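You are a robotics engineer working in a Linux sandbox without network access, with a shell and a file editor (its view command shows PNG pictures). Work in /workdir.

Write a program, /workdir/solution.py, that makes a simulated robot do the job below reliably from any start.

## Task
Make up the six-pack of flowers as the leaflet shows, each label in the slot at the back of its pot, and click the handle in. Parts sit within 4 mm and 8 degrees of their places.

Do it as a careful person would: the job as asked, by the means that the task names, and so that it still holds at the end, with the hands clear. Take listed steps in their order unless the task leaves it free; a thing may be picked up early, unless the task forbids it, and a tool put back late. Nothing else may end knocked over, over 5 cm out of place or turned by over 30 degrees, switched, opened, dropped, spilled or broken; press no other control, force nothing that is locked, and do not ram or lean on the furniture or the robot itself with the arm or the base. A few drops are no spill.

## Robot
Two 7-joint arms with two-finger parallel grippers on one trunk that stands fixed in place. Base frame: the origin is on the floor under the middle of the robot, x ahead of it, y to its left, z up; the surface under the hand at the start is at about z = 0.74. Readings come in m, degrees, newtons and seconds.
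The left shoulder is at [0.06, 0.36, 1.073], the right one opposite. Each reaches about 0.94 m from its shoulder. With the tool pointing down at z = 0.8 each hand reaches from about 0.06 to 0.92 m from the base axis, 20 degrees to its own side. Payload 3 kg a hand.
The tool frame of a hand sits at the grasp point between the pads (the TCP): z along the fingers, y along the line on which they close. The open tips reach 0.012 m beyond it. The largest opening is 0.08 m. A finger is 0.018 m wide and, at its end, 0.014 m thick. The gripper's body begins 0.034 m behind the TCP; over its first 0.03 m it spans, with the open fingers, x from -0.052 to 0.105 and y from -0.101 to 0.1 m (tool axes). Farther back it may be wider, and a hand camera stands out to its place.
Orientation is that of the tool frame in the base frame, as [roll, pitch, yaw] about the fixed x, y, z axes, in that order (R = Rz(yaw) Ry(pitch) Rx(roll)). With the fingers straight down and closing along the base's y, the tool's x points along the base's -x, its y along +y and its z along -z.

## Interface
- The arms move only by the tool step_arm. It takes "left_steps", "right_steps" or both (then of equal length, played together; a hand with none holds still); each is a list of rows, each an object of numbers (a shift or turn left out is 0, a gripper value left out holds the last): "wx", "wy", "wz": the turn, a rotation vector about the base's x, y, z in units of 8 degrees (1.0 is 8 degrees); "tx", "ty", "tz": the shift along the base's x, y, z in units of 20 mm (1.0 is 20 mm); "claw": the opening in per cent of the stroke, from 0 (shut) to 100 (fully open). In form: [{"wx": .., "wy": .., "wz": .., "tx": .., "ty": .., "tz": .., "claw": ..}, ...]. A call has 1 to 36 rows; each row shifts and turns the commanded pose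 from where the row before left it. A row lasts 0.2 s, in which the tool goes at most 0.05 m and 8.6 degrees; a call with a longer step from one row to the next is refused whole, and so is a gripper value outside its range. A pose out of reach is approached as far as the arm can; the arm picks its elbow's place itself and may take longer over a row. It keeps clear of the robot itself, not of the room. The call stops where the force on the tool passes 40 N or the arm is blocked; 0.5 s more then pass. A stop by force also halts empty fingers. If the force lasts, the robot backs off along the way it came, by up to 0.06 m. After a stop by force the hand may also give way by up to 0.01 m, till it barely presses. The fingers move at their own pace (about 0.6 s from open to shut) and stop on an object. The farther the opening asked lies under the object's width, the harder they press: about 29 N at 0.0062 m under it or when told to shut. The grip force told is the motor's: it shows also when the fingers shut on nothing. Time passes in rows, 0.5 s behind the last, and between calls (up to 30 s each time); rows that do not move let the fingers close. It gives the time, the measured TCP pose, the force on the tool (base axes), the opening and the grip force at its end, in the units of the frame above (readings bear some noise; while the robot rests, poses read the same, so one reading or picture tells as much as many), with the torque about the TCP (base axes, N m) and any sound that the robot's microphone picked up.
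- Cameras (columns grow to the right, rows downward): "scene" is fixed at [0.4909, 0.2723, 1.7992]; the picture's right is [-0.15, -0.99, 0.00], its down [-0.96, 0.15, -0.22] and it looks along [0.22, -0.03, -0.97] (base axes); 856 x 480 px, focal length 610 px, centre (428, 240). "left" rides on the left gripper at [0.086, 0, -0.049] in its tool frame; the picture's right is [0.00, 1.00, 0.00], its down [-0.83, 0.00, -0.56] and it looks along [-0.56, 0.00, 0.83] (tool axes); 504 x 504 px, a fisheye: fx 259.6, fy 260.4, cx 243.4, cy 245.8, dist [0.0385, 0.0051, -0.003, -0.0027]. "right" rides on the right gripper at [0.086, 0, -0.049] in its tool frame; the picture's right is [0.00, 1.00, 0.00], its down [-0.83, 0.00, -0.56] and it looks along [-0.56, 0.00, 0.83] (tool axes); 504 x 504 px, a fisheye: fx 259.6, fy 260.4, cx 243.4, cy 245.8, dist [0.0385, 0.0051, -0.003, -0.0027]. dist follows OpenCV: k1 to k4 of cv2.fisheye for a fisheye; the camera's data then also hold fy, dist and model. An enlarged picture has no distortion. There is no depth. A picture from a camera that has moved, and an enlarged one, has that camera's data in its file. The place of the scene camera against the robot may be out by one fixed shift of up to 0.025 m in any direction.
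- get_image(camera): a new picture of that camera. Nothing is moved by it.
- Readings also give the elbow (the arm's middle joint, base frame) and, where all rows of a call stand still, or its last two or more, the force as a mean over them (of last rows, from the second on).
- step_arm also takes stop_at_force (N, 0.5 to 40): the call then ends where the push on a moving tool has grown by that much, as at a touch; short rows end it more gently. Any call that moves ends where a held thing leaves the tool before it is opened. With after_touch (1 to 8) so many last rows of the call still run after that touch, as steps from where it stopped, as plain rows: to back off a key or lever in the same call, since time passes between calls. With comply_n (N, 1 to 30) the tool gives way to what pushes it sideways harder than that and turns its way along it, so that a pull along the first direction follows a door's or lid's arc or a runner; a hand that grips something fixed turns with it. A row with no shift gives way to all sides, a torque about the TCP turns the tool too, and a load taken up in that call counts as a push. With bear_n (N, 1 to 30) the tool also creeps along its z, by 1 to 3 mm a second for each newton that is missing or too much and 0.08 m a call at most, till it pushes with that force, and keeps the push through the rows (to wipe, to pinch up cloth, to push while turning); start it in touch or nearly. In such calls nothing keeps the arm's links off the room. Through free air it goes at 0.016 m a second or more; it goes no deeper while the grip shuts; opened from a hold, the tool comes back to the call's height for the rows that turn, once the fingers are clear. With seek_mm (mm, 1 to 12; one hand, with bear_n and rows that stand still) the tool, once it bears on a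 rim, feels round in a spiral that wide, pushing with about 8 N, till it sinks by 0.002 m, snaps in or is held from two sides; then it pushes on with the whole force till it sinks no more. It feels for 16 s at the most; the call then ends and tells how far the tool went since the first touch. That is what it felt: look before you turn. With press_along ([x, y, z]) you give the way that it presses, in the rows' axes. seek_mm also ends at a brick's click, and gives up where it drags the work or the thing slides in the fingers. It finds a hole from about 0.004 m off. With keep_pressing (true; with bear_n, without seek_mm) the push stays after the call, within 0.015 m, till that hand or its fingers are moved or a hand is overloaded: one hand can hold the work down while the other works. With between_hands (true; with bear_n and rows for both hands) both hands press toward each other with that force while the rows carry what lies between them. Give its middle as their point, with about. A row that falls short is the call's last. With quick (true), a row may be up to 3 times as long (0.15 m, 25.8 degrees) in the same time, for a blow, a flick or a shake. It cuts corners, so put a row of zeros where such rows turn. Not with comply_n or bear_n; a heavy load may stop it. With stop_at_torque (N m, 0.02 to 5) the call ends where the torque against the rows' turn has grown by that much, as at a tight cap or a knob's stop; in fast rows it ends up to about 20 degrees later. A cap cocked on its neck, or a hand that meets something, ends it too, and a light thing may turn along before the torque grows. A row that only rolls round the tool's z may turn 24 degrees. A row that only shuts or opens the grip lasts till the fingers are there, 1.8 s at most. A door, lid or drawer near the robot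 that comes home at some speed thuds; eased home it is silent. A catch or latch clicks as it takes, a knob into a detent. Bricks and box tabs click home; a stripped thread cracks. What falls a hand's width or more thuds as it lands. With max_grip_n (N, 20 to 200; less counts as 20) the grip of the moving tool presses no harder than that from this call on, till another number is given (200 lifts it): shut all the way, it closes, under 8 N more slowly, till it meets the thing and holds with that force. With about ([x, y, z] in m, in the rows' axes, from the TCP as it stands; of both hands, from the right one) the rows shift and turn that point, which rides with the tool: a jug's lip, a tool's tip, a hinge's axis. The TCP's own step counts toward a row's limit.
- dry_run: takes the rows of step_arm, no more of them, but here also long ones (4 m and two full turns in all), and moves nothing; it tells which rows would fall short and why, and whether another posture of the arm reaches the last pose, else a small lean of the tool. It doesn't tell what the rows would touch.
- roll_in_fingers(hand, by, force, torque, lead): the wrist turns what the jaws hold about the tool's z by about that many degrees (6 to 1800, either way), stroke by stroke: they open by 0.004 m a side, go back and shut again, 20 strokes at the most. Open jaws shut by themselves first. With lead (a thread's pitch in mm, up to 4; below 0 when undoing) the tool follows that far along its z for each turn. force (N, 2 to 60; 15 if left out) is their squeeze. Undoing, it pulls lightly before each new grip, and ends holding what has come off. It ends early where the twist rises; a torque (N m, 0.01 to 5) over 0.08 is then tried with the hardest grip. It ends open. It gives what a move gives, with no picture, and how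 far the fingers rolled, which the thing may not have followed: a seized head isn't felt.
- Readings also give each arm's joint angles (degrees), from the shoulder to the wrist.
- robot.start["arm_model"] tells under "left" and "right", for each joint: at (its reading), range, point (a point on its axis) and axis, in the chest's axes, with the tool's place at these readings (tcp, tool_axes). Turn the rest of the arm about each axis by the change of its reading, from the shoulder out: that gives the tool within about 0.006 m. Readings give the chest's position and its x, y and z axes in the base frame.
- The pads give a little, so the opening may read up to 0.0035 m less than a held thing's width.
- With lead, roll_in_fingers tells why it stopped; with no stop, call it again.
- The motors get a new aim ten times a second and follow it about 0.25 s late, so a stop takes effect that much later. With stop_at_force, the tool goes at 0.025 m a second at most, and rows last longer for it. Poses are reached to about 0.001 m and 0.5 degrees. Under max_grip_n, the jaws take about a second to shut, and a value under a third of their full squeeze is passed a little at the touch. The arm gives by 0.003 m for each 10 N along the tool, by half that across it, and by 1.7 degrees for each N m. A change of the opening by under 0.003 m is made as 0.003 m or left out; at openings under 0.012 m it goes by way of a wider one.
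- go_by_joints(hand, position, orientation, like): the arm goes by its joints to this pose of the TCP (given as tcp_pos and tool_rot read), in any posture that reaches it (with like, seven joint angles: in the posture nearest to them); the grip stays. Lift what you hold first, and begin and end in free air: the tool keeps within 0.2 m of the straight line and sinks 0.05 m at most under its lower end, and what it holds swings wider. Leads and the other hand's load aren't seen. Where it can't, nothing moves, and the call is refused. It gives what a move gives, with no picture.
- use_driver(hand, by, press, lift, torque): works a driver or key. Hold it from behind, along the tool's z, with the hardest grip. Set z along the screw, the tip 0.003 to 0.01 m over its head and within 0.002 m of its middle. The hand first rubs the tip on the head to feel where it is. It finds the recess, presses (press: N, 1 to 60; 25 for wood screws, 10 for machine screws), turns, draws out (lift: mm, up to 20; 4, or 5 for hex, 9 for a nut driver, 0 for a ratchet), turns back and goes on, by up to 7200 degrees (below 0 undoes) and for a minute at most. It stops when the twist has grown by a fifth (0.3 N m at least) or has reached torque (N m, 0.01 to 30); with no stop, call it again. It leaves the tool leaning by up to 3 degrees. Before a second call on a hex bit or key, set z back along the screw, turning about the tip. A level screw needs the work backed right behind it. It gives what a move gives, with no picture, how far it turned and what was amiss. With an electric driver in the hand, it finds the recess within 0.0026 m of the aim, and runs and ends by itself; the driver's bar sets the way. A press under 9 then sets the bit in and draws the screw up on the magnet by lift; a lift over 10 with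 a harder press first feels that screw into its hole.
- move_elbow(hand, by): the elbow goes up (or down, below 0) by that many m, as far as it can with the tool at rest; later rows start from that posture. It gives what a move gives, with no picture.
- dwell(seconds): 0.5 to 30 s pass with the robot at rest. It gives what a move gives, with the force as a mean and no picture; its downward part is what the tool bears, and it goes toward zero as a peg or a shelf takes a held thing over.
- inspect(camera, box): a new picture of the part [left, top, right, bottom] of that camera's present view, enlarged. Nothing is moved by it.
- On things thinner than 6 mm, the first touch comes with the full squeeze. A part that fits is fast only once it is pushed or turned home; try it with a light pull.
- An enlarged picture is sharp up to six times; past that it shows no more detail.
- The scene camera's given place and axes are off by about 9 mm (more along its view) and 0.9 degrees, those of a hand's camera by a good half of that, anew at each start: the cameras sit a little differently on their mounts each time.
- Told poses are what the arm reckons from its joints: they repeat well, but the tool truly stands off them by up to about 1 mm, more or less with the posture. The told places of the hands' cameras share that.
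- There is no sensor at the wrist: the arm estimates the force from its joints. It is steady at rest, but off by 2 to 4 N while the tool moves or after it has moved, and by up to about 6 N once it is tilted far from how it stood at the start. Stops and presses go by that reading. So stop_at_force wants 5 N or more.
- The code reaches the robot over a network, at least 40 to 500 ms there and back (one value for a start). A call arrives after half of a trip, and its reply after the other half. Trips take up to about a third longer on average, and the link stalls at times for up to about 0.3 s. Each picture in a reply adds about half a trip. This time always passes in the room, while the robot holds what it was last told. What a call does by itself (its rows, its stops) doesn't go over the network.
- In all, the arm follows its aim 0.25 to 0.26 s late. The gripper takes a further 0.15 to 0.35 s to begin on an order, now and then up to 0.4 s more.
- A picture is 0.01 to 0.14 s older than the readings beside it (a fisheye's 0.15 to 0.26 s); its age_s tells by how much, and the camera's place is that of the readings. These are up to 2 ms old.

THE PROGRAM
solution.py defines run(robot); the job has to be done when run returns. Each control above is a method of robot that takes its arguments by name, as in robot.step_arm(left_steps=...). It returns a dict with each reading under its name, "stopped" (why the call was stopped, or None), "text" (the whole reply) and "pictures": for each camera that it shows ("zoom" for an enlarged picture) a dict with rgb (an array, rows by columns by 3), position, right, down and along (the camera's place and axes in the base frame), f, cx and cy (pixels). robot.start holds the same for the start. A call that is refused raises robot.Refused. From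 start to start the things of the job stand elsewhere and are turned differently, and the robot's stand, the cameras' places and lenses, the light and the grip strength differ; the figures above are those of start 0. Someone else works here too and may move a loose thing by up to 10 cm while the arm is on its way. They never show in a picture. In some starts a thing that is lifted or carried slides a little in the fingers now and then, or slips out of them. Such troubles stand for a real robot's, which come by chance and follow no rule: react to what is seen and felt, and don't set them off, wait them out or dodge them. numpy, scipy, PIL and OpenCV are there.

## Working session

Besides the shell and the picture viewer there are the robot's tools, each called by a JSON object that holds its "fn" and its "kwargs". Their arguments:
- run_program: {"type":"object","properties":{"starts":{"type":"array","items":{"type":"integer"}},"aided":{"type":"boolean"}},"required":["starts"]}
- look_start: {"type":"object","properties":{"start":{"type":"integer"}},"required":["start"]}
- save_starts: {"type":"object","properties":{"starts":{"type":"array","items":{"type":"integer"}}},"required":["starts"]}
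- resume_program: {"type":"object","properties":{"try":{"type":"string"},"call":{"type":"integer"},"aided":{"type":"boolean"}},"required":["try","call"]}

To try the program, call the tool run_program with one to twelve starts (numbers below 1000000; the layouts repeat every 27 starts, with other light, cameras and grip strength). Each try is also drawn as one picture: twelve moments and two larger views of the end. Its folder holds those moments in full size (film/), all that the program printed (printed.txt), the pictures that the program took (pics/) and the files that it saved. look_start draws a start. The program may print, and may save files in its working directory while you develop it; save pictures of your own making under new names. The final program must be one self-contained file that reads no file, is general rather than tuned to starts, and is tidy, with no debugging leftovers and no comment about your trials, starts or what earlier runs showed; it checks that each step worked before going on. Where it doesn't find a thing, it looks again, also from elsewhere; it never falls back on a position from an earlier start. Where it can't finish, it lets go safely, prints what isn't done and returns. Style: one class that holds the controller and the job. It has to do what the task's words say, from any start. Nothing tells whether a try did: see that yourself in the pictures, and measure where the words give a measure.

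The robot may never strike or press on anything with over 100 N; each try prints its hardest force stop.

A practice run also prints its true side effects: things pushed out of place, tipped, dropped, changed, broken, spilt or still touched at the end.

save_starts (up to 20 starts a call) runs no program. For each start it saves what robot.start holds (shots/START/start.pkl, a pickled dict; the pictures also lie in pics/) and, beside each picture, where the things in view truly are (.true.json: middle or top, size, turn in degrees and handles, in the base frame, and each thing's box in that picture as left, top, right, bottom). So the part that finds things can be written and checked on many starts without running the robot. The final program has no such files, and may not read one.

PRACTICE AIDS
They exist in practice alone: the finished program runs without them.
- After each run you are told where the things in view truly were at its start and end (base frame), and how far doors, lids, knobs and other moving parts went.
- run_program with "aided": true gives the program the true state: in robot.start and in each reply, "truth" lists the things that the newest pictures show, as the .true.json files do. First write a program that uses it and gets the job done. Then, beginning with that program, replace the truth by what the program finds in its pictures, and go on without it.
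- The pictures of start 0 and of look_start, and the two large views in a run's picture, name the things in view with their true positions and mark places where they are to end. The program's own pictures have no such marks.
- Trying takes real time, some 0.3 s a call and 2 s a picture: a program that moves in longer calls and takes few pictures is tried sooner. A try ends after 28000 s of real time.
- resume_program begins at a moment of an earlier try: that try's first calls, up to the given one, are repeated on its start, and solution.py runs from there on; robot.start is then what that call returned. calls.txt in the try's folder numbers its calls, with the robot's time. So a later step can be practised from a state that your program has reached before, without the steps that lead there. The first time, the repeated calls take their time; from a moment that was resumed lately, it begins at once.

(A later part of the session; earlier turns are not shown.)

```bash
cd /workdir && cat src/d_arm.py src/e_plan.py
```

```text
class SixPack:
    """The controller of both arms and the job. A step that can't be finished raises RuntimeError."""

    def __init__(self, robot):
        self.robot = robot
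        self.now = dict(robot.start)
        self.lens = {hand: robot.start["pictures"][hand] for hand in SIDE}
        self.mount = {hand: inv(self.tool(hand)) @ self.camera_pose(self.lens[hand]) for hand in SIDE}
        self.fix = {hand: np.eye(4) for hand in SIDE}  # a camera's true place against its told one
        self.white = {}                                # the table's colour in each camera
        self.at = {}                                   # where things are
        self.held = {}                                 # what a hand holds, and its pose in the tool's axes
        self.taken_from = {}                           # where a hand took what it holds
        self.ground = []                               # spots of the table where a pot may be set aside
        self.slots = {}                                # each label's place in the block
        self.done = []
        self.working = None

    # Moving

    def tool(self, hand):
        return frame(self.now[hand + "_tcp_pos"], turn("xyz", self.now[hand + "_tool_rot"]))

    def width(self, hand):
        return self.now[hand + "_grip_width"]

    def play(self, hand, rows, **options):
        self.now.update(self.robot.step_arm(**{hand + "_steps": rows}, **options))
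        return not self.now["stopped"]

    def move(self, hand, *goals, pace=0.035, opening=None, **options):
        """Goes through poses on straight lines; tells whether the last was reached."""
        path = [self.tool(hand)]
        for goal in goals:
            path += between(hand, path[-1], goal, pace)
        steps = [np.r_[(b[:3, 3] - a[:3, 3]) / 0.02, rotvec(b[:3, :3] @ a[:3, :3].T) / 8] for a, b in zip(path, path[1:])]
        rows = [dict(zip(("tx", "ty", "tz", "wx", "wy", "wz"), step.tolist())) for step in steps] + [{}]
        if opening is not None:
            rows[0]["claw"] = opening / 0.0008
        played = all(self.play(hand, rows[k:k + 36], **options) for k in range(0, len(rows), 36))
        return played and near(goals[-1], self.tool(hand), 0.006, 3)

    def rise(self, hand, height, **options):
        return self.move(hand, shifted(self.tool(hand), height * UP), **options)

    def travel(self, hand, goal, height=0.92, **options):
        """Clears the other hand away, then crosses over to a pose."""
        if hand != self.working:
            self.park(OTHER[hand])
        self.working = hand
        return self.cross(hand, goal, height, **options)

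    def cross(self, hand, goal, least_height, **options):
        """Rises till the hand and its load clear the things, crosses over and comes down to a pose."""
        self.mend_posture(hand)
        start, points, bodies = self.tool(hand), self.obstacles(), [(np.eye(4), hand_body(0.08))]
        if hand in self.held:
            bodies.append((self.held[hand][1], BODIES[kind_of(self.held[hand][0])]))
        for height in np.arange(least_height, 1.07, 0.02):
            corners = start, raised(start, height), raised(goal, height), goal
            up, over, down = ([reachable(hand, pose) for pose in between(hand, a, b, 0.03)] for a, b in zip(corners, corners[1:]))
            if all((clearances(pose @ offset, body, points) > 0.015).all() for pose in up[-1:] + over for offset, body in bodies):
                break
        arrived = self.move(hand, *up, *over, *down[:-1], goal, pace=0.045, **options)
        return arrived or (not self.now["stopped"] and self.move(hand, goal, stop_at_force=10))

    def mend_posture(self, hand):
        """Keeps the upper arm leaning forward and the elbow up, so that the shoulder never comes to its end."""
        angles = self.now[hand + "_joint angles"]
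        if angles[1] < 5:
            pose = reachable(hand, raised(self.tool(hand), 1.02))
            self.rise(hand, pose[2, 3] - self.tool(hand)[2, 3])
            orientation = Rotation.from_matrix(pose[:3, :3]).as_euler("xyz", degrees=True)
            with suppress(self.robot.Refused):
                self.now.update(self.robot.go_by_joints(hand=hand, position=pose[:3, 3].tolist(), orientation=orientation.tolist(),
                                                        like=[10, 15, 0, 110, 0, 60, angles[6]]))
        elif abs(angles[2]) > 40:
            self.now.update(self.robot.move_elbow(hand=hand, by=0.2))

    def park(self, hand):
        axes = self.tool(hand)[:3, :3] if hand in self.held else hand_axes(-140 * SIDE[hand], 10)
        home = reachable(hand, frame((0.64, 0.04 + 0.56 * SIDE[hand], 1.06 if hand in self.held else 0.98), axes))
        if gap(home, self.tool(hand)) > 0.02:
            self.cross(hand, home, 0.95)

    def claw(self, hand, opening, **options):
        self.play(hand, [{"claw": opening / 0.0008}], **options)
        return self.width(hand)

    def holds(self, hand, name):
        return abs(self.width(hand) - GRIP_WIDTHS[kind_of(name)]) < 0.004

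    def grasp(self, hand, name, pose, force):
        """Comes down on a part and shuts the fingers; backs off again if the part isn't between them."""
        start, opening = self.tool(hand), self.width(hand)
        if self.move(hand, pose, stop_at_force=7):
            self.claw(hand, 0, max_grip_n=force)
            if self.holds(hand, name):
                # The pads centre the part and square it to themselves.
                off = inv(self.tool(hand)) @ pose
                squared = frame(off[:3, 3] * (1, 0, 1), turn("y", rotvec(off[:3, :3])[1]))
                self.taken_from[hand] = self.at.pop(name)
                self.held[hand] = name, squared @ inv(pose) @ self.taken_from[hand]
                return True
            self.claw(hand, opening)
        self.move(hand, start, pace=0.015)
        return False

    def load(self, hand):
        """Where the thing in a hand is."""
        return self.tool(hand) @ self.held[hand][1]

    def tool_for(self, hand, place):
        """The tool's pose that puts the thing in a hand at a place."""
        return place @ inv(self.held[hand][1])

    def release(self, hand, opening):
        self.claw(hand, opening)
        self.at[self.held[hand][0]] = self.load(hand)
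        del self.held[hand]
    # Planning the pots' moves

    def obstacles(self, *but):
        skins = [carry(pose, SKINS[kind_of(name)]) for name, pose in self.at.items() if name not in but]
        return np.vstack([np.zeros((0, 3))] + skins)

    def seat(self, colour):
        return self.at["carrier"] @ flat(HOLES[colour][0] * MM, HOLES[colour][1] * MM, POT_SEAT)

    def grip_costs(self, place, fixed, pots):
        """What each grip on a pot at a place costs: by hand among the fixed things, and by each pot that may stand near."""
        base, crowding = np.full((2, len(POT_GRIPS)), np.inf), np.zeros((len(pots), len(POT_GRIPS)))
        distances = np.array([gap(place, pot) for pot in pots])
        close, hand_boxes = np.flatnonzero(distances < 0.22), hand_body(0.056)
        points = np.reshape([carry(pots[k], SKINS["pot"]) for k in close], (-1, 3))
        for g, grasp in enumerate(place @ POT_GRIPS):
            shares = np.array([stretch(hand, grasp) for hand in SIDE])
            if shares.min() < 0.997:
                cost = POT_GRIP_COSTS[g] + tightness(clearances(grasp, hand_boxes, fixed).min())
                base[:, g] = np.where(shares < 0.997, cost + 40 * np.maximum(shares - 0.985, 0), np.inf)
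                if np.isfinite(cost) and len(close):
                    crowding[close, g] = tightness(clearances(grasp, hand_boxes, points).reshape(len(close), -1).min(1))
        crowding[distances < 0.055] = np.inf
        return base, crowding

    def free_spots(self):
        points = self.obstacles(*HOLES)[:, :2]
        return [flat(x, y, TABLE, 0.5 * np.degrees(np.arctan2(min(y - 0.36, 0), x)))
                for x, y in self.ground if norm(points - (x, y), axis=1).min() > 0.045]

    def plan_pots(self):
        """The cheapest found order of moves (pot, hand, place or None for its hole) that fills the rows in turn.

        Pots that stand in the way are set aside, and the right hand passes on those that the left can't reach.
        """
        loose = [colour for colour in HOLES if colour not in self.done]
        places = [self.seat(colour) for colour in HOLES] + [self.at[colour] for colour in loose] + self.free_spots()
        fixed, first_spot = self.obstacles(*HOLES), len(HOLES) + len(loose)
        base, crowding = map(np.array, zip(*[self.grip_costs(place, fixed, places) for place in places]))
        spans = np.array([[gap(a, b) for a in places] for b in places])
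        crowding[first_spot:][spans[first_spot:] < 0.08] = np.inf
        crowding[:len(HOLES), :len(HOLES)] = 0
        base[:len(HOLES), 1], base[:len(HOLES), :, len(POT_GRIPS) // 4:] = np.inf, np.inf
        known = {}

        def move_costs(k, state):
            """The costs of taking pot k to each place by each hand, and on from each place to its hole."""
            if (k, state) not in known:
                costs = base + crowding[:, state[:k] + state[k + 1:]].sum(1)[:, None]
                there = 1 + spans[state[k], :, None] + (costs + costs[state[k]]).min(2)
                there[[p for p in range(first_spot) if p != k]] = np.inf
                known[k, state] = there, 1 + spans[k] + (costs + costs[k]).min((1, 2))
            return known[k, state]

        chance, best = np.random.default_rng(0), (40.0, None)
        for attempt in range(4000):
            if attempt >= 800 and best[1]:
                break
            state = tuple(len(HOLES) + loose.index(colour) if colour in loose else k for k, colour in enumerate(HOLES))
            total, moves, whim = 0.0, [], chance.choice([0.3, 1.0, 3.0])
            while (left := [k for k in range(len(HOLES)) if state[k] != k]) and total + len(left) < best[0]:
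                options = []
                for k in left:
                    there, onward = move_costs(k, state)
                    there = there.min(1)
                    if k // 3 == left[0] // 3:
                        through = (there + onward)[first_spot:]
                        options += [(there[k], k, k), (through.min(), k, first_spot + through.argmin())]
                    close = np.exp(-spans[[state[other] for other in left if other != k]] / 0.1).sum(0)
                    aside = (there + close + 2 * chance.random(len(there)))[first_spot:]
                    options.append((aside.min() + (4 if state[k] >= first_spot else 1), k, first_spot + aside.argmin()))
                _, k, place = min(options, key=lambda option: option[0] + chance.exponential(whim))
                costs = move_costs(k, state)[0][place]
                moves.append((list(HOLES)[k], list(SIDE)[costs.argmin()], None if place == k else places[place]))
                total, state = total + costs.min(), state[:k] + (place,) + state[k + 1:]
            if not left and total < best[0]:
                best = total, moves
        return best[1]

    def choose_grip(self, colour, hand, place):
        """The cheapest grip that takes a pot from where it is to a place (None for its hole), or None."""
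        fixed, costs = self.obstacles(*HOLES), 0
        for end in (self.at[colour], self.seat(colour) if place is None else place):
            pots = [self.at[name] for name in HOLES if name != colour and (place is not None or name not in self.done)]
            base, crowding = self.grip_costs(end, fixed, pots)
            costs = costs + base[list(SIDE).index(hand)] + crowding.sum(0)
        if place is None:
            costs = costs[:len(POT_GRIPS) // 4]
        return POT_GRIPS[costs.argmin()] if np.isfinite(costs.min()) else None
```

```bash
cd /workdir && cat src/f_look.py
```

```text
    # Looking

    @staticmethod
    def camera_pose(picture):
        axes = np.column_stack([picture["right"], picture["down"], picture["along"]])
        return frame(picture["position"], Rotation.from_matrix(axes).as_matrix())

    def look(self, hand, points, detail=2.5):
        """An enlarged picture of some points by a hand's camera, of at most so many pixels a millimetre."""
        lens = self.lens[hand]
        local = carry(inv(self.tool(hand) @ self.mount[hand] @ self.fix[hand]), points)
        rays = local[:, :2] / np.maximum(local[:, 2:], 0.6 * norm(local, axis=1, keepdims=True))
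        matrix = np.array([[lens["f"], 0, lens["cx"]], [0, lens["fy"], lens["cy"]], [0, 0, 1]])
        pixels = cv2.fisheye.distortPoints(rays[None], matrix, np.array(lens["dist"], float))[0]
        size = np.array(lens["rgb"].shape[1::-1])
        box = np.r_[np.clip(pixels.min(0) - 3, 0, size - 20), np.clip(pixels.max(0) + 3, 20, size)]
        picture = self.robot.inspect(camera=hand, box=box.tolist())["pictures"]["zoom"]
        scale = min(1.0, detail / MM * norm(local.mean(0)) / picture["f"])
        image = cv2.resize(picture["rgb"].astype(np.float32), None, fx=scale, fy=scale, interpolation=cv2.INTER_AREA)
        image = cv2.GaussianBlur(image, (0, 0), 0.8)
        poses = {**self.at, **{name: self.load(side) for side, (name, _) in self.held.items()}}
        bodies = {name: (pose, BODIES[kind_of(name)]) for name, pose in poses.items()}
        bodies[hand] = self.tool(hand), np.delete(hand_body(self.width(hand)), CAMERA_BOX, 0)
        if hand not in self.white:
            self.white[hand] = table_white(image)
        told = self.camera_pose(picture)
        return {"hand": hand, "told": told, "pose": told @ self.fix[hand], "f": scale * picture["f"], "image": image,
                "centre": scale * np.array([picture["cx"], picture["cy"]]) - 0.5, "white": self.white[hand], "bodies": bodies}

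    def view_from(self, hand, target, radius, distance, spin=180, lean=30, detail=2.5):
        """Points a hand's camera at a target from a distance and takes a picture."""
        axes = hand_axes(spin, lean)
        camera = frame(rotation=axes) @ self.mount[hand]
        self.travel(hand, reachable(hand, frame(target - distance * camera[:3, 2] - camera[:3, 3], axes)), 0.97)
        return self.look(hand, ring(target, radius), detail)

    def edges_of(self, name):
        """For fit: the edges of a part that a view shows."""
        own = {"carrier": ["deck"] * ("deck" in self.done), "deck": ["carrier", "empty deck"], "handle": ["handle stand"],
               "slot": [name.split()[0]], "label": [name.split()[0]]}.get(kind_of(name), []) + [name]

        def shape(view, pose):
            edges = EDGES[kind_of(name)](view, pose)
            if name == "carrier" and "deck" in self.done:
                edges = np.vstack([edges, placed(flat(0, 0, DECK_SEAT), DECK_HOLES)])
            points = carry(pose, edges[:, :3])
            others = [body for other, body in view["bodies"].items() if other not in own]
            edges = edges[inside(view, project(view, points)) & ~hidden(view, points, others)]
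            return edges if len(edges) >= 10 else edges[:0]
        return shape

    def match(self, views, name, guesses, slack, pivot=np.eye(4), least=LEAST_SHARE):
        """The best fit of a part to some views from some first guesses, or None; slack is about a pivot on the part."""
        edges = self.edges_of(name)

        def shape(view, pose):
            return placed(inv(pivot), edges(view, pose @ inv(pivot)))

        fits = [fit(views, shape, guess @ pivot, slack) for guess in guesses]
        pose, share = max(fits, key=lambda found: found[1] * coloured_like(views[0], name, found[0] @ inv(pivot)))
        if share < least[kind_of(name)] or not coloured_like(views[0], name, pose @ inv(pivot)):
            return None
        return fit(views, shape, pose, slack, (3, 2))[0] @ inv(pivot)

    def sight(self, view, name, radius):
        """A part that stands within a radius of where it is taken to be, or None; notes its pose."""
        edges, slack = (POT_RIM, LEVEL) if name in HOLES else SCANS[name][::2]
        known = self.at[name]
        guesses = scan(view, edges, known[:3, 3], radius, heading(known) + np.arange(-9, 10, 3), 0.001, 1)
        return self.note(name, self.match([view], name, [known] + guesses, slack))

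    def note(self, name, pose):
        """Notes where a part was seen, and with it what it carries."""
        if pose is not None:
            if name == "carrier":
                pose = flat(*pose[:2, 3], TABLE, heading(pose))
                self.at.update({part: pose @ inv(self.at[name]) @ self.at[part] for part in self.done})
            if name in HOLES and "deck" in self.done and gap(pose, self.seat(name)) < 0.012:
                pose = flat(*pose[:2, 3], TABLE + POT_SEAT, heading(pose))
            if name == "handle":
                self.at["handle stand"] = pose
            self.at[name] = pose
        return pose

    def find_carrier(self, view, centre, radius):
        """The carrier in a picture of a camera whose own place isn't yet known well."""
        guesses = [guess for lift in (-0.01, 0, 0.01)
                   for guess in scan(view, CARRIER, np.r_[centre[:2], TABLE + lift], radius, YAWS, keep=2)]
        return self.match([view], "carrier", guesses, (0.01, 0.01, 0.01, 0.04, 0.04, 0.05), least=SURE_SHARE)

    def calibrate(self, hand, stances):
        """Works out how a hand's camera sits on its mount, from pictures of the carrier in several stances."""
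        sightings = []
        for spin, lean in stances:
            centre = self.at["carrier"][:3, 3]
            view = self.view_from(hand, centre + SOCKET_TOP * UP, 0.16, 0.3, spin, lean)
            seen = self.find_carrier(view, centre, 0.04)
            if seen is None:
                return False
            sightings.append((view["told"], inv(seen) @ view["pose"]))
        known = self.at["carrier"]

        def misses(values):
            rows = [values[:6] / 0.007, values[6:] / ((1, 1, 1) if hand == "left" else (0.0005, 0.0005, 0.002))]
            for told, camera in sightings:
                error = inv(told @ nudge(values[:6])) @ carrier(values) @ camera
                rows += [error[:3, 3] / 0.0006, rotvec(error[:3, :3]) / 0.12]
            return np.concatenate(rows)

        def carrier(values):
            return flat(*known[:2, 3] + values[6:8], TABLE, heading(known) + np.degrees(values[8]))

        result = least_squares(misses, np.zeros(9), x_scale=0.01)
        if abs(result.fun[9:]).max() > 6:
            return False
        self.fix[hand] = nudge(result.x[:6])
        if hand == "left":
            self.at["carrier"] = carrier(result.x)
        return True

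    def note_parts(self, view, names, centre, radius):
        """Finds parts within a radius of a centre and notes where they are; returns the names of those not found."""
        view = {**view, "bodies": {name: body for name, body in view["bodies"].items() if name not in names}}
        found = {}
        for name in set(names) & set(SCANS):
            edges, lift, slack = SCANS[name]
            guesses = scan(view, edges, np.r_[centre[:2], TABLE + lift], radius, YAWS, keep=5)
            found[name] = self.match([view], name, guesses, slack, least=SURE_SHARE)
        if set(names) & set(HOLES):
            for guess in scan(view, POT_RIM, np.r_[centre[:2], TABLE], radius, np.arange(-45, 45, 6), keep=14):
                pose = self.match([view], "any pot", [guess], LEVEL, least=SURE_SHARE)
                colour = None if pose is None else flower_on(view, pose)
                if colour in names and colour not in found:
                    facing = heading(self.at[colour]) if colour in self.at else 0
                    found[colour] = pose @ flat(0, 0, 0, 90 * round((facing - heading(pose)) / 90))
        return [name for name in names if self.note(name, found.get(name)) is None]

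    def search(self, names, centre):
        """Looks for parts round a centre, where they last were, then all over the table; returns the first view."""
        stances = [(None, 180, 30), (None, 160, 25), (None, -90, 0), (None, 180, 30)]
        stances += [(y, 180, 30) for y in sorted((-0.3, -0.1, 0.1, 0.3, 0.5), key=lambda y: abs(y - centre[1]))]
        views = []
        for y, spin, lean in stances:
            if y is not None:
                centre = 0.74, y
            elif views and names[0] in self.at:
                centre = self.at[names[0]][:2, 3]
            hand = "left" if centre[1] > 0.04 else "right"
            hand, distance = OTHER[hand] if hand in self.held else hand, 0.36 if views else 0.46
            views.append(self.view_from(hand, np.r_[centre[:2], TABLE], 0.65 * distance, distance, spin * SIDE[hand], lean))
            names = self.note_parts(views[-1], names, centre, 0.56 * distance)
            if not names:
                return views[0]
        raise RuntimeError("not found: " + ", ".join(names))

    def turn_of_pot(self, view, colour):
        """Turns a pot's noted pose by quarters till its slot is where the picture shows it; tells if it was seen."""
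        for quarter in (0, 90, -90, 180):
            pot = self.at[colour] @ flat(0, 0, 0, quarter)
            if near(pot @ SLOT, self.match([view], colour + " slot", [pot @ SLOT], SLOT_SLACK), 0.003, 6):
                self.at[colour] = pot
                return True
        return False
```

```bash
cd /workdir && cat src/g_job.py
```

```text
    # The job

    def persist(self, name, step, tries=6):
        """Repeats a step till a part is in its place."""
        for _ in range(tries):
            if step():
                return self.done.append(name)
        raise RuntimeError(f"the {name} could not be put in its place")

    def get_bearings(self):
        """Finds the carrier, calibrates both cameras on it, and finds the parts and the free ground."""
        for y, spin in ((0.3, 180), (0.2, 170), (0.4, -170), (0.1, 180)):
            centre = np.array([0.74, y, TABLE])
            self.at.pop("carrier", None)
            seen = self.find_carrier(self.view_from("left", centre, 0.3, 0.46, spin), centre, 0.2)
            if self.note("carrier", seen) is not None and self.calibrate("left", ((spin, 30), (-90, 0), (0, 0))):
                break
        else:
            raise RuntimeError("the carrier was not found")
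        views = [self.search(["deck", "handle"], self.at["carrier"][:2, 3] + (0, 0.25))]
        centre = np.r_[self.at["carrier"][:2, 3] - (0, 0.28), TABLE]
        self.view_from("right", centre, 0.3, 0.46)
        if not self.calibrate("right", ((180, 30), (90, 0), (30, 0))):
            self.search(["carrier"], self.at["carrier"][:2, 3])
            if not self.calibrate("right", ((170, 25), (100, 0), (40, 0))):
                raise RuntimeError("the right camera could not be calibrated")
        views.append(self.search(["block", *HOLES], centre))
        hull = cv2.convexHull(self.obstacles("handle", "handle stand")[:, :2].astype(np.float32))
        back = np.mean(sorted(self.at[colour][0, 3] for colour in HOLES)[3:])
        self.ground = [(x, y) for x in np.arange(back, 0.45, -0.03) for y in centre[1] + np.arange(-0.2, 0.53, 0.04)
                       if cv2.pointPolygonTest(hull, (x, y), True) > 0.02 or any(bare(view, (x, y, TABLE)) for view in views)]

    def mourn(self, hand):
        """Looks for what has slipped out of a hand."""
        name = self.held[hand][0]
        self.release(hand, 0.07)
        self.at[name] = flat(*self.at[name][:2, 3], TABLE, heading(self.at[name]))
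        self.search([name], self.at[name][:2, 3])
        return False

    def check_load(self, hand, views, slack=IN_PADS, rolls=(0,)):
        """Measures how the thing in a hand lies there, also if it has slid or swung; tells whether it was seen."""
        (name, grip), tool = self.held[hand], self.tool(hand)
        small = [frame(rotation=turn("xy", (roll, swing))) for roll in rolls for swing in rolls]
        large = [frame((x * MM, 0, z * MM), turn("y", swing)) for swing in range(-15, 16, 3) for x in (0, -4, 4) for z in (0, 5)]
        for slides, least in ((small, SURE_SHARE), (small + large, LEAST_SHARE)):
            seen = self.match(views, name, [tool @ slide @ grip for slide in slides], slack, inv(grip), least)
            if seen is not None:
                self.held[hand] = name, inv(tool) @ seen
                for view in views:
                    view["bodies"][name] = seen, BODIES[kind_of(name)]
                return True
        return False

    def check_carrier(self, hand):
        """Makes sure where the carrier is; tells whether it is still about where it was."""
        known = self.at["carrier"]
        view = self.look(hand, carry(known, CARRIER[:, :3] * 1.1))
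        if self.note("carrier", self.match([view], "carrier", [known], LEVEL, least=SURE_SHARE)) is None:
            self.search(["carrier"], known[:2, 3])
            return False
        return near(known, self.at["carrier"], 0.004, 2)

    def line_up(self, measure, hover, ends, play, skew):
        """Brings the left hand's load over its place, till a picture shows its ends within some play of that.

        Returns the place as last measured, or None where it or the load isn't seen. A small skew is left alone.
        """
        for attempt in range(8):
            place = measure()
            if place is None:
                return None
            goal, load = shifted(place, hover * UP), self.load("left")
            if attempt and (abs(carry(inv(goal) @ load, ends) - ends) < play).all():
                break
            over = self.tool_for("left", frame(goal[:3, 3], load[:3, :3]) if near(goal, load, 1, skew) else goal)
            self.move("left", shifted(over, 0.006 * UP), over, pace=0.006)
        return place

    # The deck

    def take_deck(self):
        self.travel("left", reachable("left", shifted(self.at["deck"] @ DECK_GRIP, 0.1 * UP)), opening=0.045)
        deck = self.sight(self.look("left", carry(self.at["deck"], DECK[:, :3] * 1.1)), "deck", 0.015)
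        if deck is not None:
            self.move("left", shifted(deck @ DECK_GRIP, 0.03 * UP))
            if self.grasp("left", "deck", deck @ DECK_GRIP, 200):
                self.at.setdefault("empty deck", deck)
                return True
        self.search(["deck"], self.at["deck"][:2, 3])
        return False

    def aim_deck(self, slack=STEADY):
        """Measures the held deck and the carrier in one picture; returns the deck's seat, or None."""
        view = self.look("left", carry(self.load("left"), np.c_[oblong(0.075, 0.06, 0, 0.072), np.zeros(4)]), 4)
        if not self.holds("left", "deck") or not self.check_load("left", [view]):
            return None
        carrier = self.note("carrier", self.match([view], "carrier", [self.at["carrier"]], slack))
        return None if carrier is None else carrier @ flat(0, 0, DECK_SEAT)

    def lay_deck(self):
        if "left" not in self.held and not self.take_deck():
            return False
        self.travel("left", self.tool_for("left", self.at["carrier"] @ flat(0, 0, DECK_SEAT + 0.07)), 0.86)
        seat = self.aim_deck(LEVEL)
        if seat is not None:
            self.move("left", self.tool_for("left", shifted(seat, 0.016 * UP)), stop_at_force=8)
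            seat = self.line_up(self.aim_deck, 0.01, DECK_CORNERS, (0.0006, 0.0006, 0.002), 0.15)
        if not self.holds("left", "deck"):
            return self.mourn("left")
        if seat is None:
            self.search(["carrier"], self.at["carrier"][:2, 3])
            return False
        self.rise("left", seat[2, 3] + 0.0005 - self.load("left")[2, 3], pace=0.004, stop_at_force=7)
        seat = self.aim_deck()
        if seat is None or carry(inv(seat) @ self.load("left"), DECK_CORNERS)[:, 2].max() > 0.004:
            return False
        self.release("left", 0.04)
        self.rise("left", 0.12)
        view = self.look("left", carry(seat, DECK[:, :3] * 1.25))
        return near(seat, self.note("deck", self.match([view], "deck", [seat], FREE)), 0.004, 2)

    # The pots

    def look_at_pot(self, hand, colour):
        return self.look(hand, ring(self.at[colour][:3, 3] + 0.056 * UP, 0.05))

    def take_pot(self, colour, hand, place):
        grip = self.choose_grip(colour, hand, place)
        if grip is None:
            return False
        self.travel(hand, reachable(hand, above(self.at[colour] @ grip, 0.07)), opening=0.07)
        view = self.look_at_pot(hand, colour)
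        if self.sight(view, colour, 0.012) is None or flower_on(view, self.at[colour]) != colour:
            return False
        self.turn_of_pot(view, colour)
        checked = self.choose_grip(colour, hand, place)
        if checked is None:
            return False
        grasp, points = self.at[colour] @ checked, self.obstacles(colour)
        opening = max((0.068, 0.062, 0.057), key=lambda width: min(clearances(grasp, hand_body(width), points).min(), 0.003))
        if not near(grasp, self.tool(hand), 0.1, 12):
            self.travel(hand, reachable(hand, above(grasp, 0.07)))
        if not self.move(hand, above(grasp, 0.035), opening=opening, stop_at_force=6):
            return False
        known = self.at[colour]
        if not near(known, self.sight(self.look_at_pot(hand, colour), colour, 0.004), 0.003, 4):
            return False
        return self.grasp(hand, colour, grasp, 20)

    def put_pot(self, colour, hand, place):
        """Sets the pot in a hand down at a place, or in its hole for None; tells whether it was then seen there."""
        for _ in range(4):
            goal = self.seat(colour) if place is None else place
            self.travel(hand, reachable(hand, self.tool_for(hand, shifted(goal, 0.06 * UP))))
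            if not self.holds(hand, colour):
                return self.mourn(hand)
            self.check_load(hand, [self.look(hand, carry(self.load(hand), ring((0, 0, 0.056), 0.04)))])
            if place is None and not self.check_carrier(hand):
                continue
            goal = self.seat(colour) if place is None else place
            self.move(hand, self.tool_for(hand, shifted(goal, 0.035 * UP)))
            self.move(hand, self.tool_for(hand, shifted(goal, -0.008 * UP)), stop_at_force=6)
            if self.load(hand)[2, 3] < goal[2, 3] + 0.005:
                break
        else:
            raise RuntimeError(f"the {colour} pot does not go down")
        self.release(hand, 0.058)
        self.move(hand, reachable(hand, above(self.tool(hand), 0.07)), pace=0.02)
        self.at[colour] = goal
        if not near(goal, self.sight(self.look_at_pot(hand, colour), colour, 0.012), 0.004 if place is None else 0.01, 8):
            return False
        if place is None:
            self.at[colour] = goal
            self.done.append(colour)
        return True

    def set_pots(self):
        plan, mishaps = None, 0
        while loose := [colour for colour in HOLES if colour not in self.done]:
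            plan = plan or self.plan_pots()
            if plan:
                colour, hand, place = plan.pop(0)
                if self.take_pot(colour, hand, place) and self.put_pot(colour, hand, place):
                    continue
            mishaps, plan = mishaps + (4 if plan is None else 1), None
            if mishaps > 12:
                raise RuntimeError("no way was found to set the remaining pots")
            self.search(loose, np.mean([self.at[colour][:2, 3] for colour in loose], axis=0))

    # The labels

    def read_labels(self):
        """Finds the block and notes which label stands in which of its slots."""
        for spin in (0, 180, -30, -150):
            view = self.view_from("left", self.at["block"][:3, 3] + 0.04 * UP, 0.12, 0.25, spin, 0)
            block = self.sight(view, "block", 0.015)
            if block is None:
                self.search(["block"], self.at["block"][:2, 3])
                continue
            self.slots.update({commonest_colour(view, carry(block @ slot, HEAD_FACE)): slot for slot in BLOCK_SLOTS})
            if set(HOLES) <= set(self.slots):
                return
        raise RuntimeError("not all labels were found in the block")

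    def take_label(self, colour):
        ends = self.at["block"] @ self.slots[colour], self.at[colour] @ SLOT
        grip = min(LABEL_GRIPS, key=lambda grip: max(0.99, *(stretch("left", shifted(end @ grip, 0.02 * UP)) for end in ends)))
        self.travel("left", shifted(ends[0] @ grip, 0.03 * UP), opening=0.018)
        block = self.sight(self.look("left", carry(self.at["block"], BLOCK * 1.1)), "block", 0.01)
        if block is not None:
            label = self.at[colour + " label"] = block @ self.slots[colour]
            self.move("left", shifted(label @ grip, 0.018 * UP))
            if self.grasp("left", colour + " label", label @ grip, 200):
                self.rise("left", 0.03, pace=0.01)
                return True
        self.search(["block"], self.at["block"][:2, 3])
        return False

    def aim_label(self, colour):
        """Measures the held label and its slot in one picture; returns the slot's pose, or None."""
        name, slot = colour + " label", self.at[colour] @ SLOT
        view = self.look("left", ring(slot[:3, 3] + 0.012 * UP, 0.034), 8)
        label = self.match([view], name, [self.load("left") @ flat(x * MM, 0, 0) for x in (-1, 0, 1)], HELD_LABEL)
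        if label is None:
            return None
        self.held["left"], view["bodies"][name] = (name, inv(self.tool("left")) @ label), (label, BODIES["label"])
        guesses = [slot @ flat(x * MM, y * MM, 0) for x in (-2, 0, 2) for y in (-2, 0, 2)]
        seen = self.match([view], colour + " slot", guesses, SLOT_SLACK)
        if seen is None:
            return None
        slot = flat(*seen[:2, 3], slot[2, 3], heading(seen))
        self.at[colour] = slot @ inv(SLOT)
        return slot

    def set_label(self, colour):
        if "left" not in self.held and not self.take_label(colour):
            return False
        self.travel("left", self.tool_for("left", shifted(self.at[colour] @ SLOT, 0.012 * UP)))
        for _ in range(4):
            slot = self.line_up(lambda: self.aim_label(colour), 0.003, np.zeros((1, 3)), (0.0006, 0.002, 0.002), 2.5)
            if slot is None:
                self.travel("left", shifted(self.tool("left"), 0.08 * UP))
                self.check_carrier("left")
                return False
            depth = self.load("left")[2, 3] - slot[2, 3] + 0.0075
            if self.rise("left", -depth, pace=0.004, stop_at_force=6) and self.load("left")[2, 3] < slot[2, 3] - 0.005:
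                self.release("left", 0.008)
                self.rise("left", 0.03, pace=0.01)
                return self.settle_label(colour)
            self.rise("left", 0.01, pace=0.005)
        return False

    def settle_label(self, colour):
        """Sees whether a label has slid to the bottom of its slot, and taps it down if not."""
        name, seat = colour + " label", shifted(self.at[colour] @ SLOT, -SLOT_DEPTH * UP)
        for spin in (180, 0, -150, -30):
            view = self.view_from("left", seat[:3, 3] + 0.045 * UP, 0.05, 0.2, spin, 0, 5)
            guesses = [seat @ frame((0, 0, z * MM), turn("x", lean)) for z in (0, 4, 8, 12, 16) for lean in (-3, 0, 3)]
            label = self.match([view], name, guesses, SET_LABEL)
            if label is None or commonest_colour(view, carry(label, HEAD_FACE)) != colour:
                continue
            self.at[name] = label
            if near(seat, label, 0.004, 8):
                return True
            tap = seat @ frame((0.007, 0, 0.083), hand_axes(-90))
            self.travel("left", shifted(tap, 0.025 * UP), opening=0)
            self.move("left", tap, pace=0.004, stop_at_force=6)
        raise RuntimeError(f"the {name} was not seen in its slot")

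    # The handle

    def take_handle(self):
        self.travel("left", reachable("left", shifted(self.at["handle"] @ HANDLE_GRIP, 0.08 * UP)), 0.97, opening=0.045)
        handle = self.sight(self.look("left", carry(self.at["handle"], np.vstack(HANDLE_PARTS) * 1.1)), "handle", 0.015)
        if handle is not None:
            self.move("left", shifted(handle @ HANDLE_GRIP, 0.03 * UP))
            if self.grasp("left", "handle", handle @ HANDLE_GRIP, 200):
                self.rise("left", 0.035, pace=0.01)
                return True
        self.search(["handle"], self.at["handle"][:2, 3])
        return False

    def aim_handle(self):
        """Measures the held handle and the carrier in pictures of both sockets; returns the sockets' top, or None."""
        views = [self.look("left", ring(carry(self.at["carrier"], (0, y, 0.045)), 0.05), 2) for y in (0.11, -0.105)]
        if not self.holds("left", "handle") or not self.check_load("left", views, HELD_HANDLE, (0, -1.2, 1.2)):
            return None
        carrier = self.note("carrier", self.match(views, "carrier", [self.at["carrier"]], LEVEL))
        return None if carrier is None else carrier @ flat(0, 0, SOCKET_TOP)

    def fit_handle(self):
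        if "left" not in self.held and not self.take_handle():
            return False
        self.travel("left", self.tool_for("left", self.at["carrier"] @ flat(0, 0, SOCKET_TOP + 0.015)), 1.0)
        top = self.line_up(self.aim_handle, 0.005, HANDLE_ENDS, (0.0012, 0.0012, 0.002), 0.3)
        if not self.holds("left", "handle"):
            return self.mourn("left")
        if top is None:
            self.search(["carrier"], self.at["carrier"][:2, 3])
            return False
        self.rise("left", TABLE - self.load("left")[2, 3], pace=0.004, stop_at_force=7)
        if self.load("left")[2, 3] > TABLE + HANDLE_SEAT + 0.008:
            return False
        for force in (15, 22, 30):
            self.play("left", [{}] * 5, bear_n=force, press_along=[0, 0, -1])
            if any(sound in self.now["text"].partition("heard:")[2] for sound in ("snap", "click")):
                self.release("left", 0.04)
                self.rise("left", 0.08, pace=0.03)
                return True
        return False

    def work(self):
        self.get_bearings()
        self.persist("deck", self.lay_deck)
        self.set_pots()
        self.read_labels()
        for colour in HOLES:
            self.persist(colour + " label", lambda: self.set_label(colour))
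        self.persist("handle", self.fit_handle)
        self.park("left")

    def give_up(self, trouble):
        """Says what isn't done, puts back what the hands hold and takes them clear."""
        parts = ["deck", *HOLES, *(colour + " label" for colour in HOLES), "handle"]
        print(f"Stopped: {trouble}. Not done:", ", ".join(name + " pot" * (name in HOLES) for name in parts if name not in self.done))
        for hand in list(self.held):
            back = self.tool_for(hand, self.taken_from[hand])
            self.travel(hand, reachable(hand, shifted(back, 0.04 * UP)))
            self.move(hand, back, pace=0.005, stop_at_force=6)
            self.release(hand, self.width(hand) + 0.01)
        for hand in SIDE:
            self.park(hand)


def run(robot):
    job = SixPack(robot)
    try:
        job.work()
    except (RuntimeError, robot.Refused) as trouble:
        job.give_up(trouble)
```

```bash
cd /workdir && cat dev.py mk.sh mkres.py tools.py sm.py t12.py ed.py; ls; ls runs 2>/dev/null | tail -30
```

```text
# ---- dev harness ----
import pickle, traceback, time, functools
GIVE_UP=False; _T={}; _LOG=open('trace.txt','w'); _VIEWS=[]; _DEPTH=[0]; _CALLS=[0]
def _show(p):
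    if isinstance(p,np.ndarray) and p.shape==(4,4):
        return '[%.1f %.1f %.1f|%.1f %.1f %.1f]'%(*(p[:3,3]*1000),*Rotation.from_matrix(p[:3,:3]).as_euler('xyz',degrees=True))
    if isinstance(p,dict): return 'v%d'%p['n'] if 'told' in p else '{'+' '.join(k+_show(v) for k,v in p.items())+'}'
    if isinstance(p,(list,tuple)): return '('+' '.join(map(_show,p[:8]))+')'
    if isinstance(p,np.ndarray): return np.array2string(p,precision=4,suppress_small=True) if p.size<7 else '..'
    if isinstance(p,float): return '%.4g'%p
    return str(p)
def say(*a): _LOG.write('%3d '%_CALLS[0]+' '*_DEPTH[0]+' '.join(x if isinstance(x,str) else _show(x) for x in a)+'\n'); _LOG.flush()
_fit=fit; _SH=[]
def fit(*a,**k):
    r=_fit(*a,**k); _SH.append(r[1]); return r
class _Robot:
    def __init__(s,r): s.r=r; s.start=r.start; s.Refused=r.Refused
    def __getattr__(s,n):
        def f(**k):
            _CALLS[0]+=1; old=getattr(s,'last',{}); s.last=getattr(s.r,n)(**k)
            if n in('move_elbow','go_by_joints'): h=k['hand']; say(n,h,str(s.last[h+'_joint angles']))
            return s.last
        return f
def _wrap(name,mode):
    f=getattr(SixPack,name,None)
    if f is None: return
    def g(self,*a,**k):
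        if mode=='in': say('>',name,*[x for x in a[:3] if not callable(x) and(not isinstance(x,np.ndarray) or x.shape==(4,4))]); _DEPTH[0]+=1
        _SH.clear()
        try: r=f(self,*a,**k)
        finally:
            if mode=='in': _DEPTH[0]-=1
        if mode=='in': say('<',name,r) if r is not None else None
        elif name=='look':
            r['n']=len(_VIEWS); _VIEWS.append({**{q:v for q,v in r.items() if q!='image'},'at':dict(self.at),'held':dict(self.held),'done':list(self.done),'tool':self.tool(a[0]),'shape':r['image'].shape,'joints':self.now[a[0]+'_joint angles'],'truth':self.robot.last.get('truth')})
            for t in self.robot.last.get('truth') or []:
                c=np.array(t['centre']); o=_T.get(t['name'])
                if o is not None and 'leaves' not in t['name'] and norm(c-o)>.008 and not any(n.split()[0] in t['name'] for n,_ in self.held.values()): say('  TRUE',t['name'],str(t['centre']),wrap(t.get('yaw',0)+90.0),'tilt',t.get('tilt'),'was',str(o.tolist()))
                _T[t['name']]=c
                for h,(n,p) in self.held.items():
                    if t['name']=={'deck':'pot deck','handle':'carrier handle'}.get(n,n if ' ' in n else n+' flower'):
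                        L=self.load(h); e=carry(inv(self.tool(h)),[c,carry(L,(0,0,{'deck':.002,'handle':.0745,'pot':.028,'label':.035}[kind_of(n)]))])
                        say('  HELD',n,'true-believed(tool)',np.round((e[0]-e[1])*1000,1),'tilt',t.get('tilt'),'believed %.1f'%np.degrees(np.arccos(min(L[2,2],1))),'w',self.width(h))
        elif name=='match':
            if a[1]!='any pot': say('match',a[0][0],a[1],r,'%.2f'%max(_SH))
        elif name=='move':
            h=a[0]; t=self.tool(h)
            if not r:
                say('move',h,'ok' if r else 'STOP' if self.now['stopped'] else 'SHORT',t,'err',np.round((t[:3,3]-a[-1][:3,3])*1000,1),'F',np.array(self.now[h+'_force']),'w',self.width(h),(self.now['stopped'] or '')[:110].replace('the force on the tool changed by as much as was asked','touch')[15:75])
        else: say(name,*[x for x in a if isinstance(x,(str,float,int))],'->',r)
        if name=='play': pass
        return r
    setattr(SixPack,name,g)
for _n in 'look match move claw calibrate plan_pots'.split()+globals().get('OUT',[]): _wrap(_n,'out')
for _n in 'get_bearings line_up give_up lay_deck take_pot put_pot set_label read_labels settle_label fit_handle search mourn'.split(): _wrap(_n,'in')
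_play=SixPack.play
def _p(self,*a,**k):
    r=_play(self,*a,**k)
    for l in self.now['text'].split('\n'):
        if any(w in l.lower() for w in('sound','heard','click','thud','left the','slid','slip')): say('TEXT',l[:200])
    return r
SixPack.play=_p
def truth(s,*names,cam='scene'):
    r=s.robot.get_image(camera=cam); T={t['name']:t for t in r.get('truth',[])}
    for n in T:
        if any(k in n for k in names) and 'leaves' not in n: say('T',n,str(T[n]['centre']),wrap(T[n].get('yaw',0)+90.0),T[n].get('tilt'))
    return T
def run(robot):
    s=SixPack(_Robot(robot)); t=time.time()
    try: (globals().get('experiment') or SixPack.work)(s)
    except Exception as t:
        e=traceback.format_exc(); say('Error',repr(t)) if isinstance(t,RuntimeError) else say(e); print(e[-80:])
        if GIVE_UP: s.give_up(t)
    finally:
        say('end',s.done,s.fix,'clock',s.now['clock'])
        pickle.dump(dict(views=_VIEWS,state={k:v for k,v in s.__dict__.items() if k not in('robot','lens','now')}),open('dev.pkl','wb'))
#!/bin/sh
cd /workdir; cat src/*.py dev.py $1 > solution.py; python3 -c "import ast;ast.parse(open('solution.py').read())"
# usage: mkres.py run experiment.py  -> solution.py that restores the state saved by that run
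import sys,pickle,base64,zlib,subprocess
st=pickle.load(open(f'/workdir/runs/{sys.argv[1]}/dev.pkl','rb'))['state']
blob=base64.b64encode(zlib.compress(pickle.dumps(st))).decode()
open('/tmp/res.py','w').write(open(sys.argv[2]).read()+f'''
_STATE="{blob}"
_run=run
def run(robot):
    import base64,zlib
    pics={{h:robot.get_image(camera=h)['pictures'][h] for h in SIDE}}
    r=robot.step_arm(left_steps=[{{}}]); robot.start={{**robot.start,**r,'pictures':pics}}
    init=SixPack.__init__
    def new(s,rb):
        init(s,rb); st=pickle.loads(zlib.decompress(base64.b64decode(_STATE))); st.pop('aim',0); s.__dict__.update(st)
    SixPack.__init__=new
    _run(robot)
''')
subprocess.run(['/workdir/mk.sh','/tmp/res.py'])
import glob, pickle, sys, time, os
import numpy as np, cv2
from mont import mont
np.set_printoptions(suppress=True,linewidth=200,precision=3)
SRC=''.join(open(f).read() for f in sorted(glob.glob('/workdir/src/*.py'))); open('/tmp/src.py','w').write(SRC); exec(compile(SRC,'/tmp/src.py','exec'))
def prep(v,fix=np.eye(4)):
    im=v['rgb'].astype('f'); v['image']=cv2.GaussianBlur(im,(0,0),0.8); v['pose']=v['told']@fix; return v
def load(run):
    return {p['name']:(prep(p) if 'rgb' in p else p) for p in pickle.load(open(f'/workdir/runs/{run}/log.pkl','rb'))}
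def tpose(t,z=None): return flat(*t['centre'][:2],t['foot_top_z'][0] if z is None else z,wrap(t['yaw']+90))
def show(p): return '[%.1f %.1f %.1f | %.1f %.1f %.1f]'%(*(p[:3,3]*1000),*Rotation.from_matrix(p[:3,:3]).as_euler('xyz',degrees=True))
def draw(v,P,k=1,im=None,col=(0,0,255)):
    if im is None: im=cv2.resize(v['rgb'][...,::-1],None,fx=k,fy=k,interpolation=cv2.INTER_CUBIC)
    for u in project(v,np.asarray(P)[:,:3]):
        if np.all(abs(u)<2000): cv2.circle(im,tuple(np.round(((u+.5)*k-.5)*8).astype(int)),7,col,-1,cv2.LINE_AA,3)
    return im
def white(v):
    px=v['image'][::4,::4].reshape(-1,3); l=px.sum(1); sat=(px.max(1)-px.min(1))/(px.max(1)+1)
    sel=(l>np.percentile(l,45))&(l<np.percentile(l,90)); sel&=sat<=np.percentile(sat[sel],70)
    v['white']=np.median(px[sel],0); return v
def rect(v,pose,xr,yr,ppm=5,grid=10,gamma=1):
    xs=np.arange(xr[0],xr[1],1/ppm); ys=np.arange(yr[1],yr[0],-1/ppm)
    X,Y=np.meshgrid(xs,ys); P=carry(pose,np.stack([X,Y,X*0],-1)/1000)
    uv=project(v,P).astype('f')
    im=cv2.remap(v['rgb'][...,::-1].copy(),uv[...,0],uv[...,1],cv2.INTER_CUBIC)
    im=((im/255)**gamma*255).astype('u1')
    if grid:
        o=im.copy()
        for x in range(int(np.ceil(xr[0]/grid))*grid,int(xr[1]),grid):
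            u=int(round((x-xr[0])*ppm)); cv2.line(o,(u,0),(u,9999),(255,255,0))
            for i in (im,o): cv2.putText(i,str(x),(u+1,10),0,.33,(0,0,255))
        for y in range(int(np.ceil(yr[0]/grid))*grid,int(yr[1]),grid):
            w=int(round((yr[1]-y)*ppm)); cv2.line(o,(0,w),(9999,w),(255,255,0))
            for i in (im,o): cv2.putText(i,str(y),(0,w-1),0,.33,(0,0,255))
        im=cv2.addWeighted(im,.75,o,.25,0)
    return im
FIX0=dict(left=nudge(np.r_[np.array([-0.4,-0.6,-13.2])/1000,np.radians([0.33,0.31,-0.19])]),right=nudge(np.r_[np.array([0.6,-0.35,9.0])/1000,np.radians([0.05,-0.18,0.7])]))
def views(run):
    run=rundir(run)
    D=pickle.load(open(run+'/dev.pkl','rb')); V=D['views']; F=sorted(glob.glob(run+'/pics/*_zoom.png'),key=lambda f:int(os.path.basename(f).split('_')[0]))[-len(V):]
    for v,f in zip(V,F):
        v['rgb']=cv2.imread(f)[...,::-1].copy(); k=v['shape'][0]/len(v['rgb']) if 'shape' in v else 1
        if k<1: v['raw']=v['rgb']; v['rgb']=cv2.resize(v['rgb'],v['shape'][1::-1],interpolation=cv2.INTER_AREA)
        v['image']=cv2.GaussianBlur(v['rgb'].astype('f'),(0,0),0.8)
    return V
def job(v):
    s=SixPack.__new__(SixPack); s.at=dict(v['at']); s.held=dict(v['held']); s.done=list(v['done']); return s
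def tag(v,im=None):
    return cv2.putText(v['rgb'][...,::-1].copy() if im is None else im,str(v['n']),(5,25),0,.9,(0,255,255),2)
def rundir(run):
    if ':' in run: a,b=run.split(':'); return f'/workdir/runs/{a}_start{b}'
    return sorted(glob.glob(f'/workdir/runs/{run}*'))[-1]
# summary of runs: sm.py prefix
import sys,glob,re
for d in sorted(glob.glob(f'/workdir/runs/{sys.argv[1]}*'),key=lambda d:int(d.split('start')[-1])):
    L=open(d+'/trace.txt').read().split('\n'); print('==',d.split('/')[-1],L[-2][:4],L[-2].split('clock')[-1])
    seen_search=0
    for i,l in enumerate(L):
        k=0
        if '> search' in l: seen_search+=1; k=seen_search>2
        if any(w in l for w in('False','Error','TEXT','mourn','SHORT','  File')) or (' None ' in l and 'match' in l): k=1
        if 'heard: snap' in l or 'SHORT' in l and ' w 0.040' in l or 'slot None' in l and 'take_pot' in [x for x in L[:i] if '> ' in x][-1]: k=0
        if 'STOP' in l:
            e=re.search(r'err \[(.*?)\]',l)[1].split(); k=not(3<float(e[2])<13 and 'touch' in l and float(re.search(r' w (\S+)',l)[1])>.01)
        if 'HELD' in l:
            e=list(map(float,re.search(r'\[(.*?)\]',l)[1].split())); t=re.search(r'tilt (\S+) believed (\S+)',l); k=max(map(abs,e))>2.6 or abs(float(t[1].replace('None','0'))-float(t[2]))>2.4
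        if 'TRUE' in l and not any('release' in x or 'claw' in x for x in L[max(i-3,0):i]): k=1
        if k: print(re.sub(' +',' ',l)[:int(sys.argv[2]) if len(sys.argv)>2 else 135])
from tools import *
# usage: "run:start:v,v run:start:v" cols scale [truth name] : overlay match poses from the trace
import re
ims=[]
for spec in sys.argv[1].split():
  r,idx=spec.rsplit(':',1); V=views(r); tr=open(rundir(r)+'/trace.txt').read()
  for i in map(int,idx.split(',')):
    v=V[i]; im=draw(v,np.zeros((0,3))); s=job(v)
    for m in re.finditer(r'match v%d ([a-z ]+) \[(\S+) (\S+) (\S+)\|(\S+) (\S+) (\S+)\]'%i,tr):
        q=list(map(float,m.groups()[1:])); P=frame(np.array(q[:3])/1000,turn('xyz',q[3:]))
        im=draw(v,carry(P,s.edges_of(m[1])(v,P)[:,:3]),1,im,(0,0,255) if m[1]=='carrier' else (255,255,0))
    ims.append(tag(v,im))
    if len(sys.argv)>4:
        for t in v.get('truth') or []:
            if any(k in t['name'] for k in sys.argv[4].split(',')) and 'leaves' not in t['name']: print(r,i,t['name'],t['centre'],t.get('yaw',0)+90,t.get('tilt'))
mont(ims,int(sys.argv[2]),'v/a.png',float(sys.argv[3]))
class Ed:
    def __init__(s,p): s.p='/workdir/'+p; s.s=open(s.p).read()
    def rep(s,a,b):
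        assert s.s.count(a)==1,(s.s.count(a),a)
        s.s=s.s.replace(a,b); open(s.p,'w').write(s.s); return s
    def cut(s,a,b,new):
        i=s.s.index(a); j=s.s.index(b,i) if b else len(s.s)
        s.s=s.s[:i]+new+s.s[j:]; open(s.p,'w').write(s.s); return s
base.py
core.py
dev.py
ed.py
ex.py
m1.py
meas.py
mk.sh
mkres.py
mont.py
pics
runs
shots
sm.py
solution.py
src
src_old1
src_old2
start0
t1.py
t10.py
t11.py
t12.py
t13.py
t14.py
t15.py
t16.py
t2.py
t3.py
t4.py
t5.py
t6.py
t7.py
t8.py
t9.py
tools.py
truths.py
v
011_start19
012_start19
013_start19
014_start19
015_start19
016_start19
017_start19
018_start0
018_start1
018_start2
018_start3
018_start4
018_start5
019_start5
020_start5
021_start60
021_start61
021_start62
021_start63
022_start63
023_start61
023_start62
023_start64
023_start65
023_start66
023_start67
023_start68
023_start69
024_start66
025_start66
```

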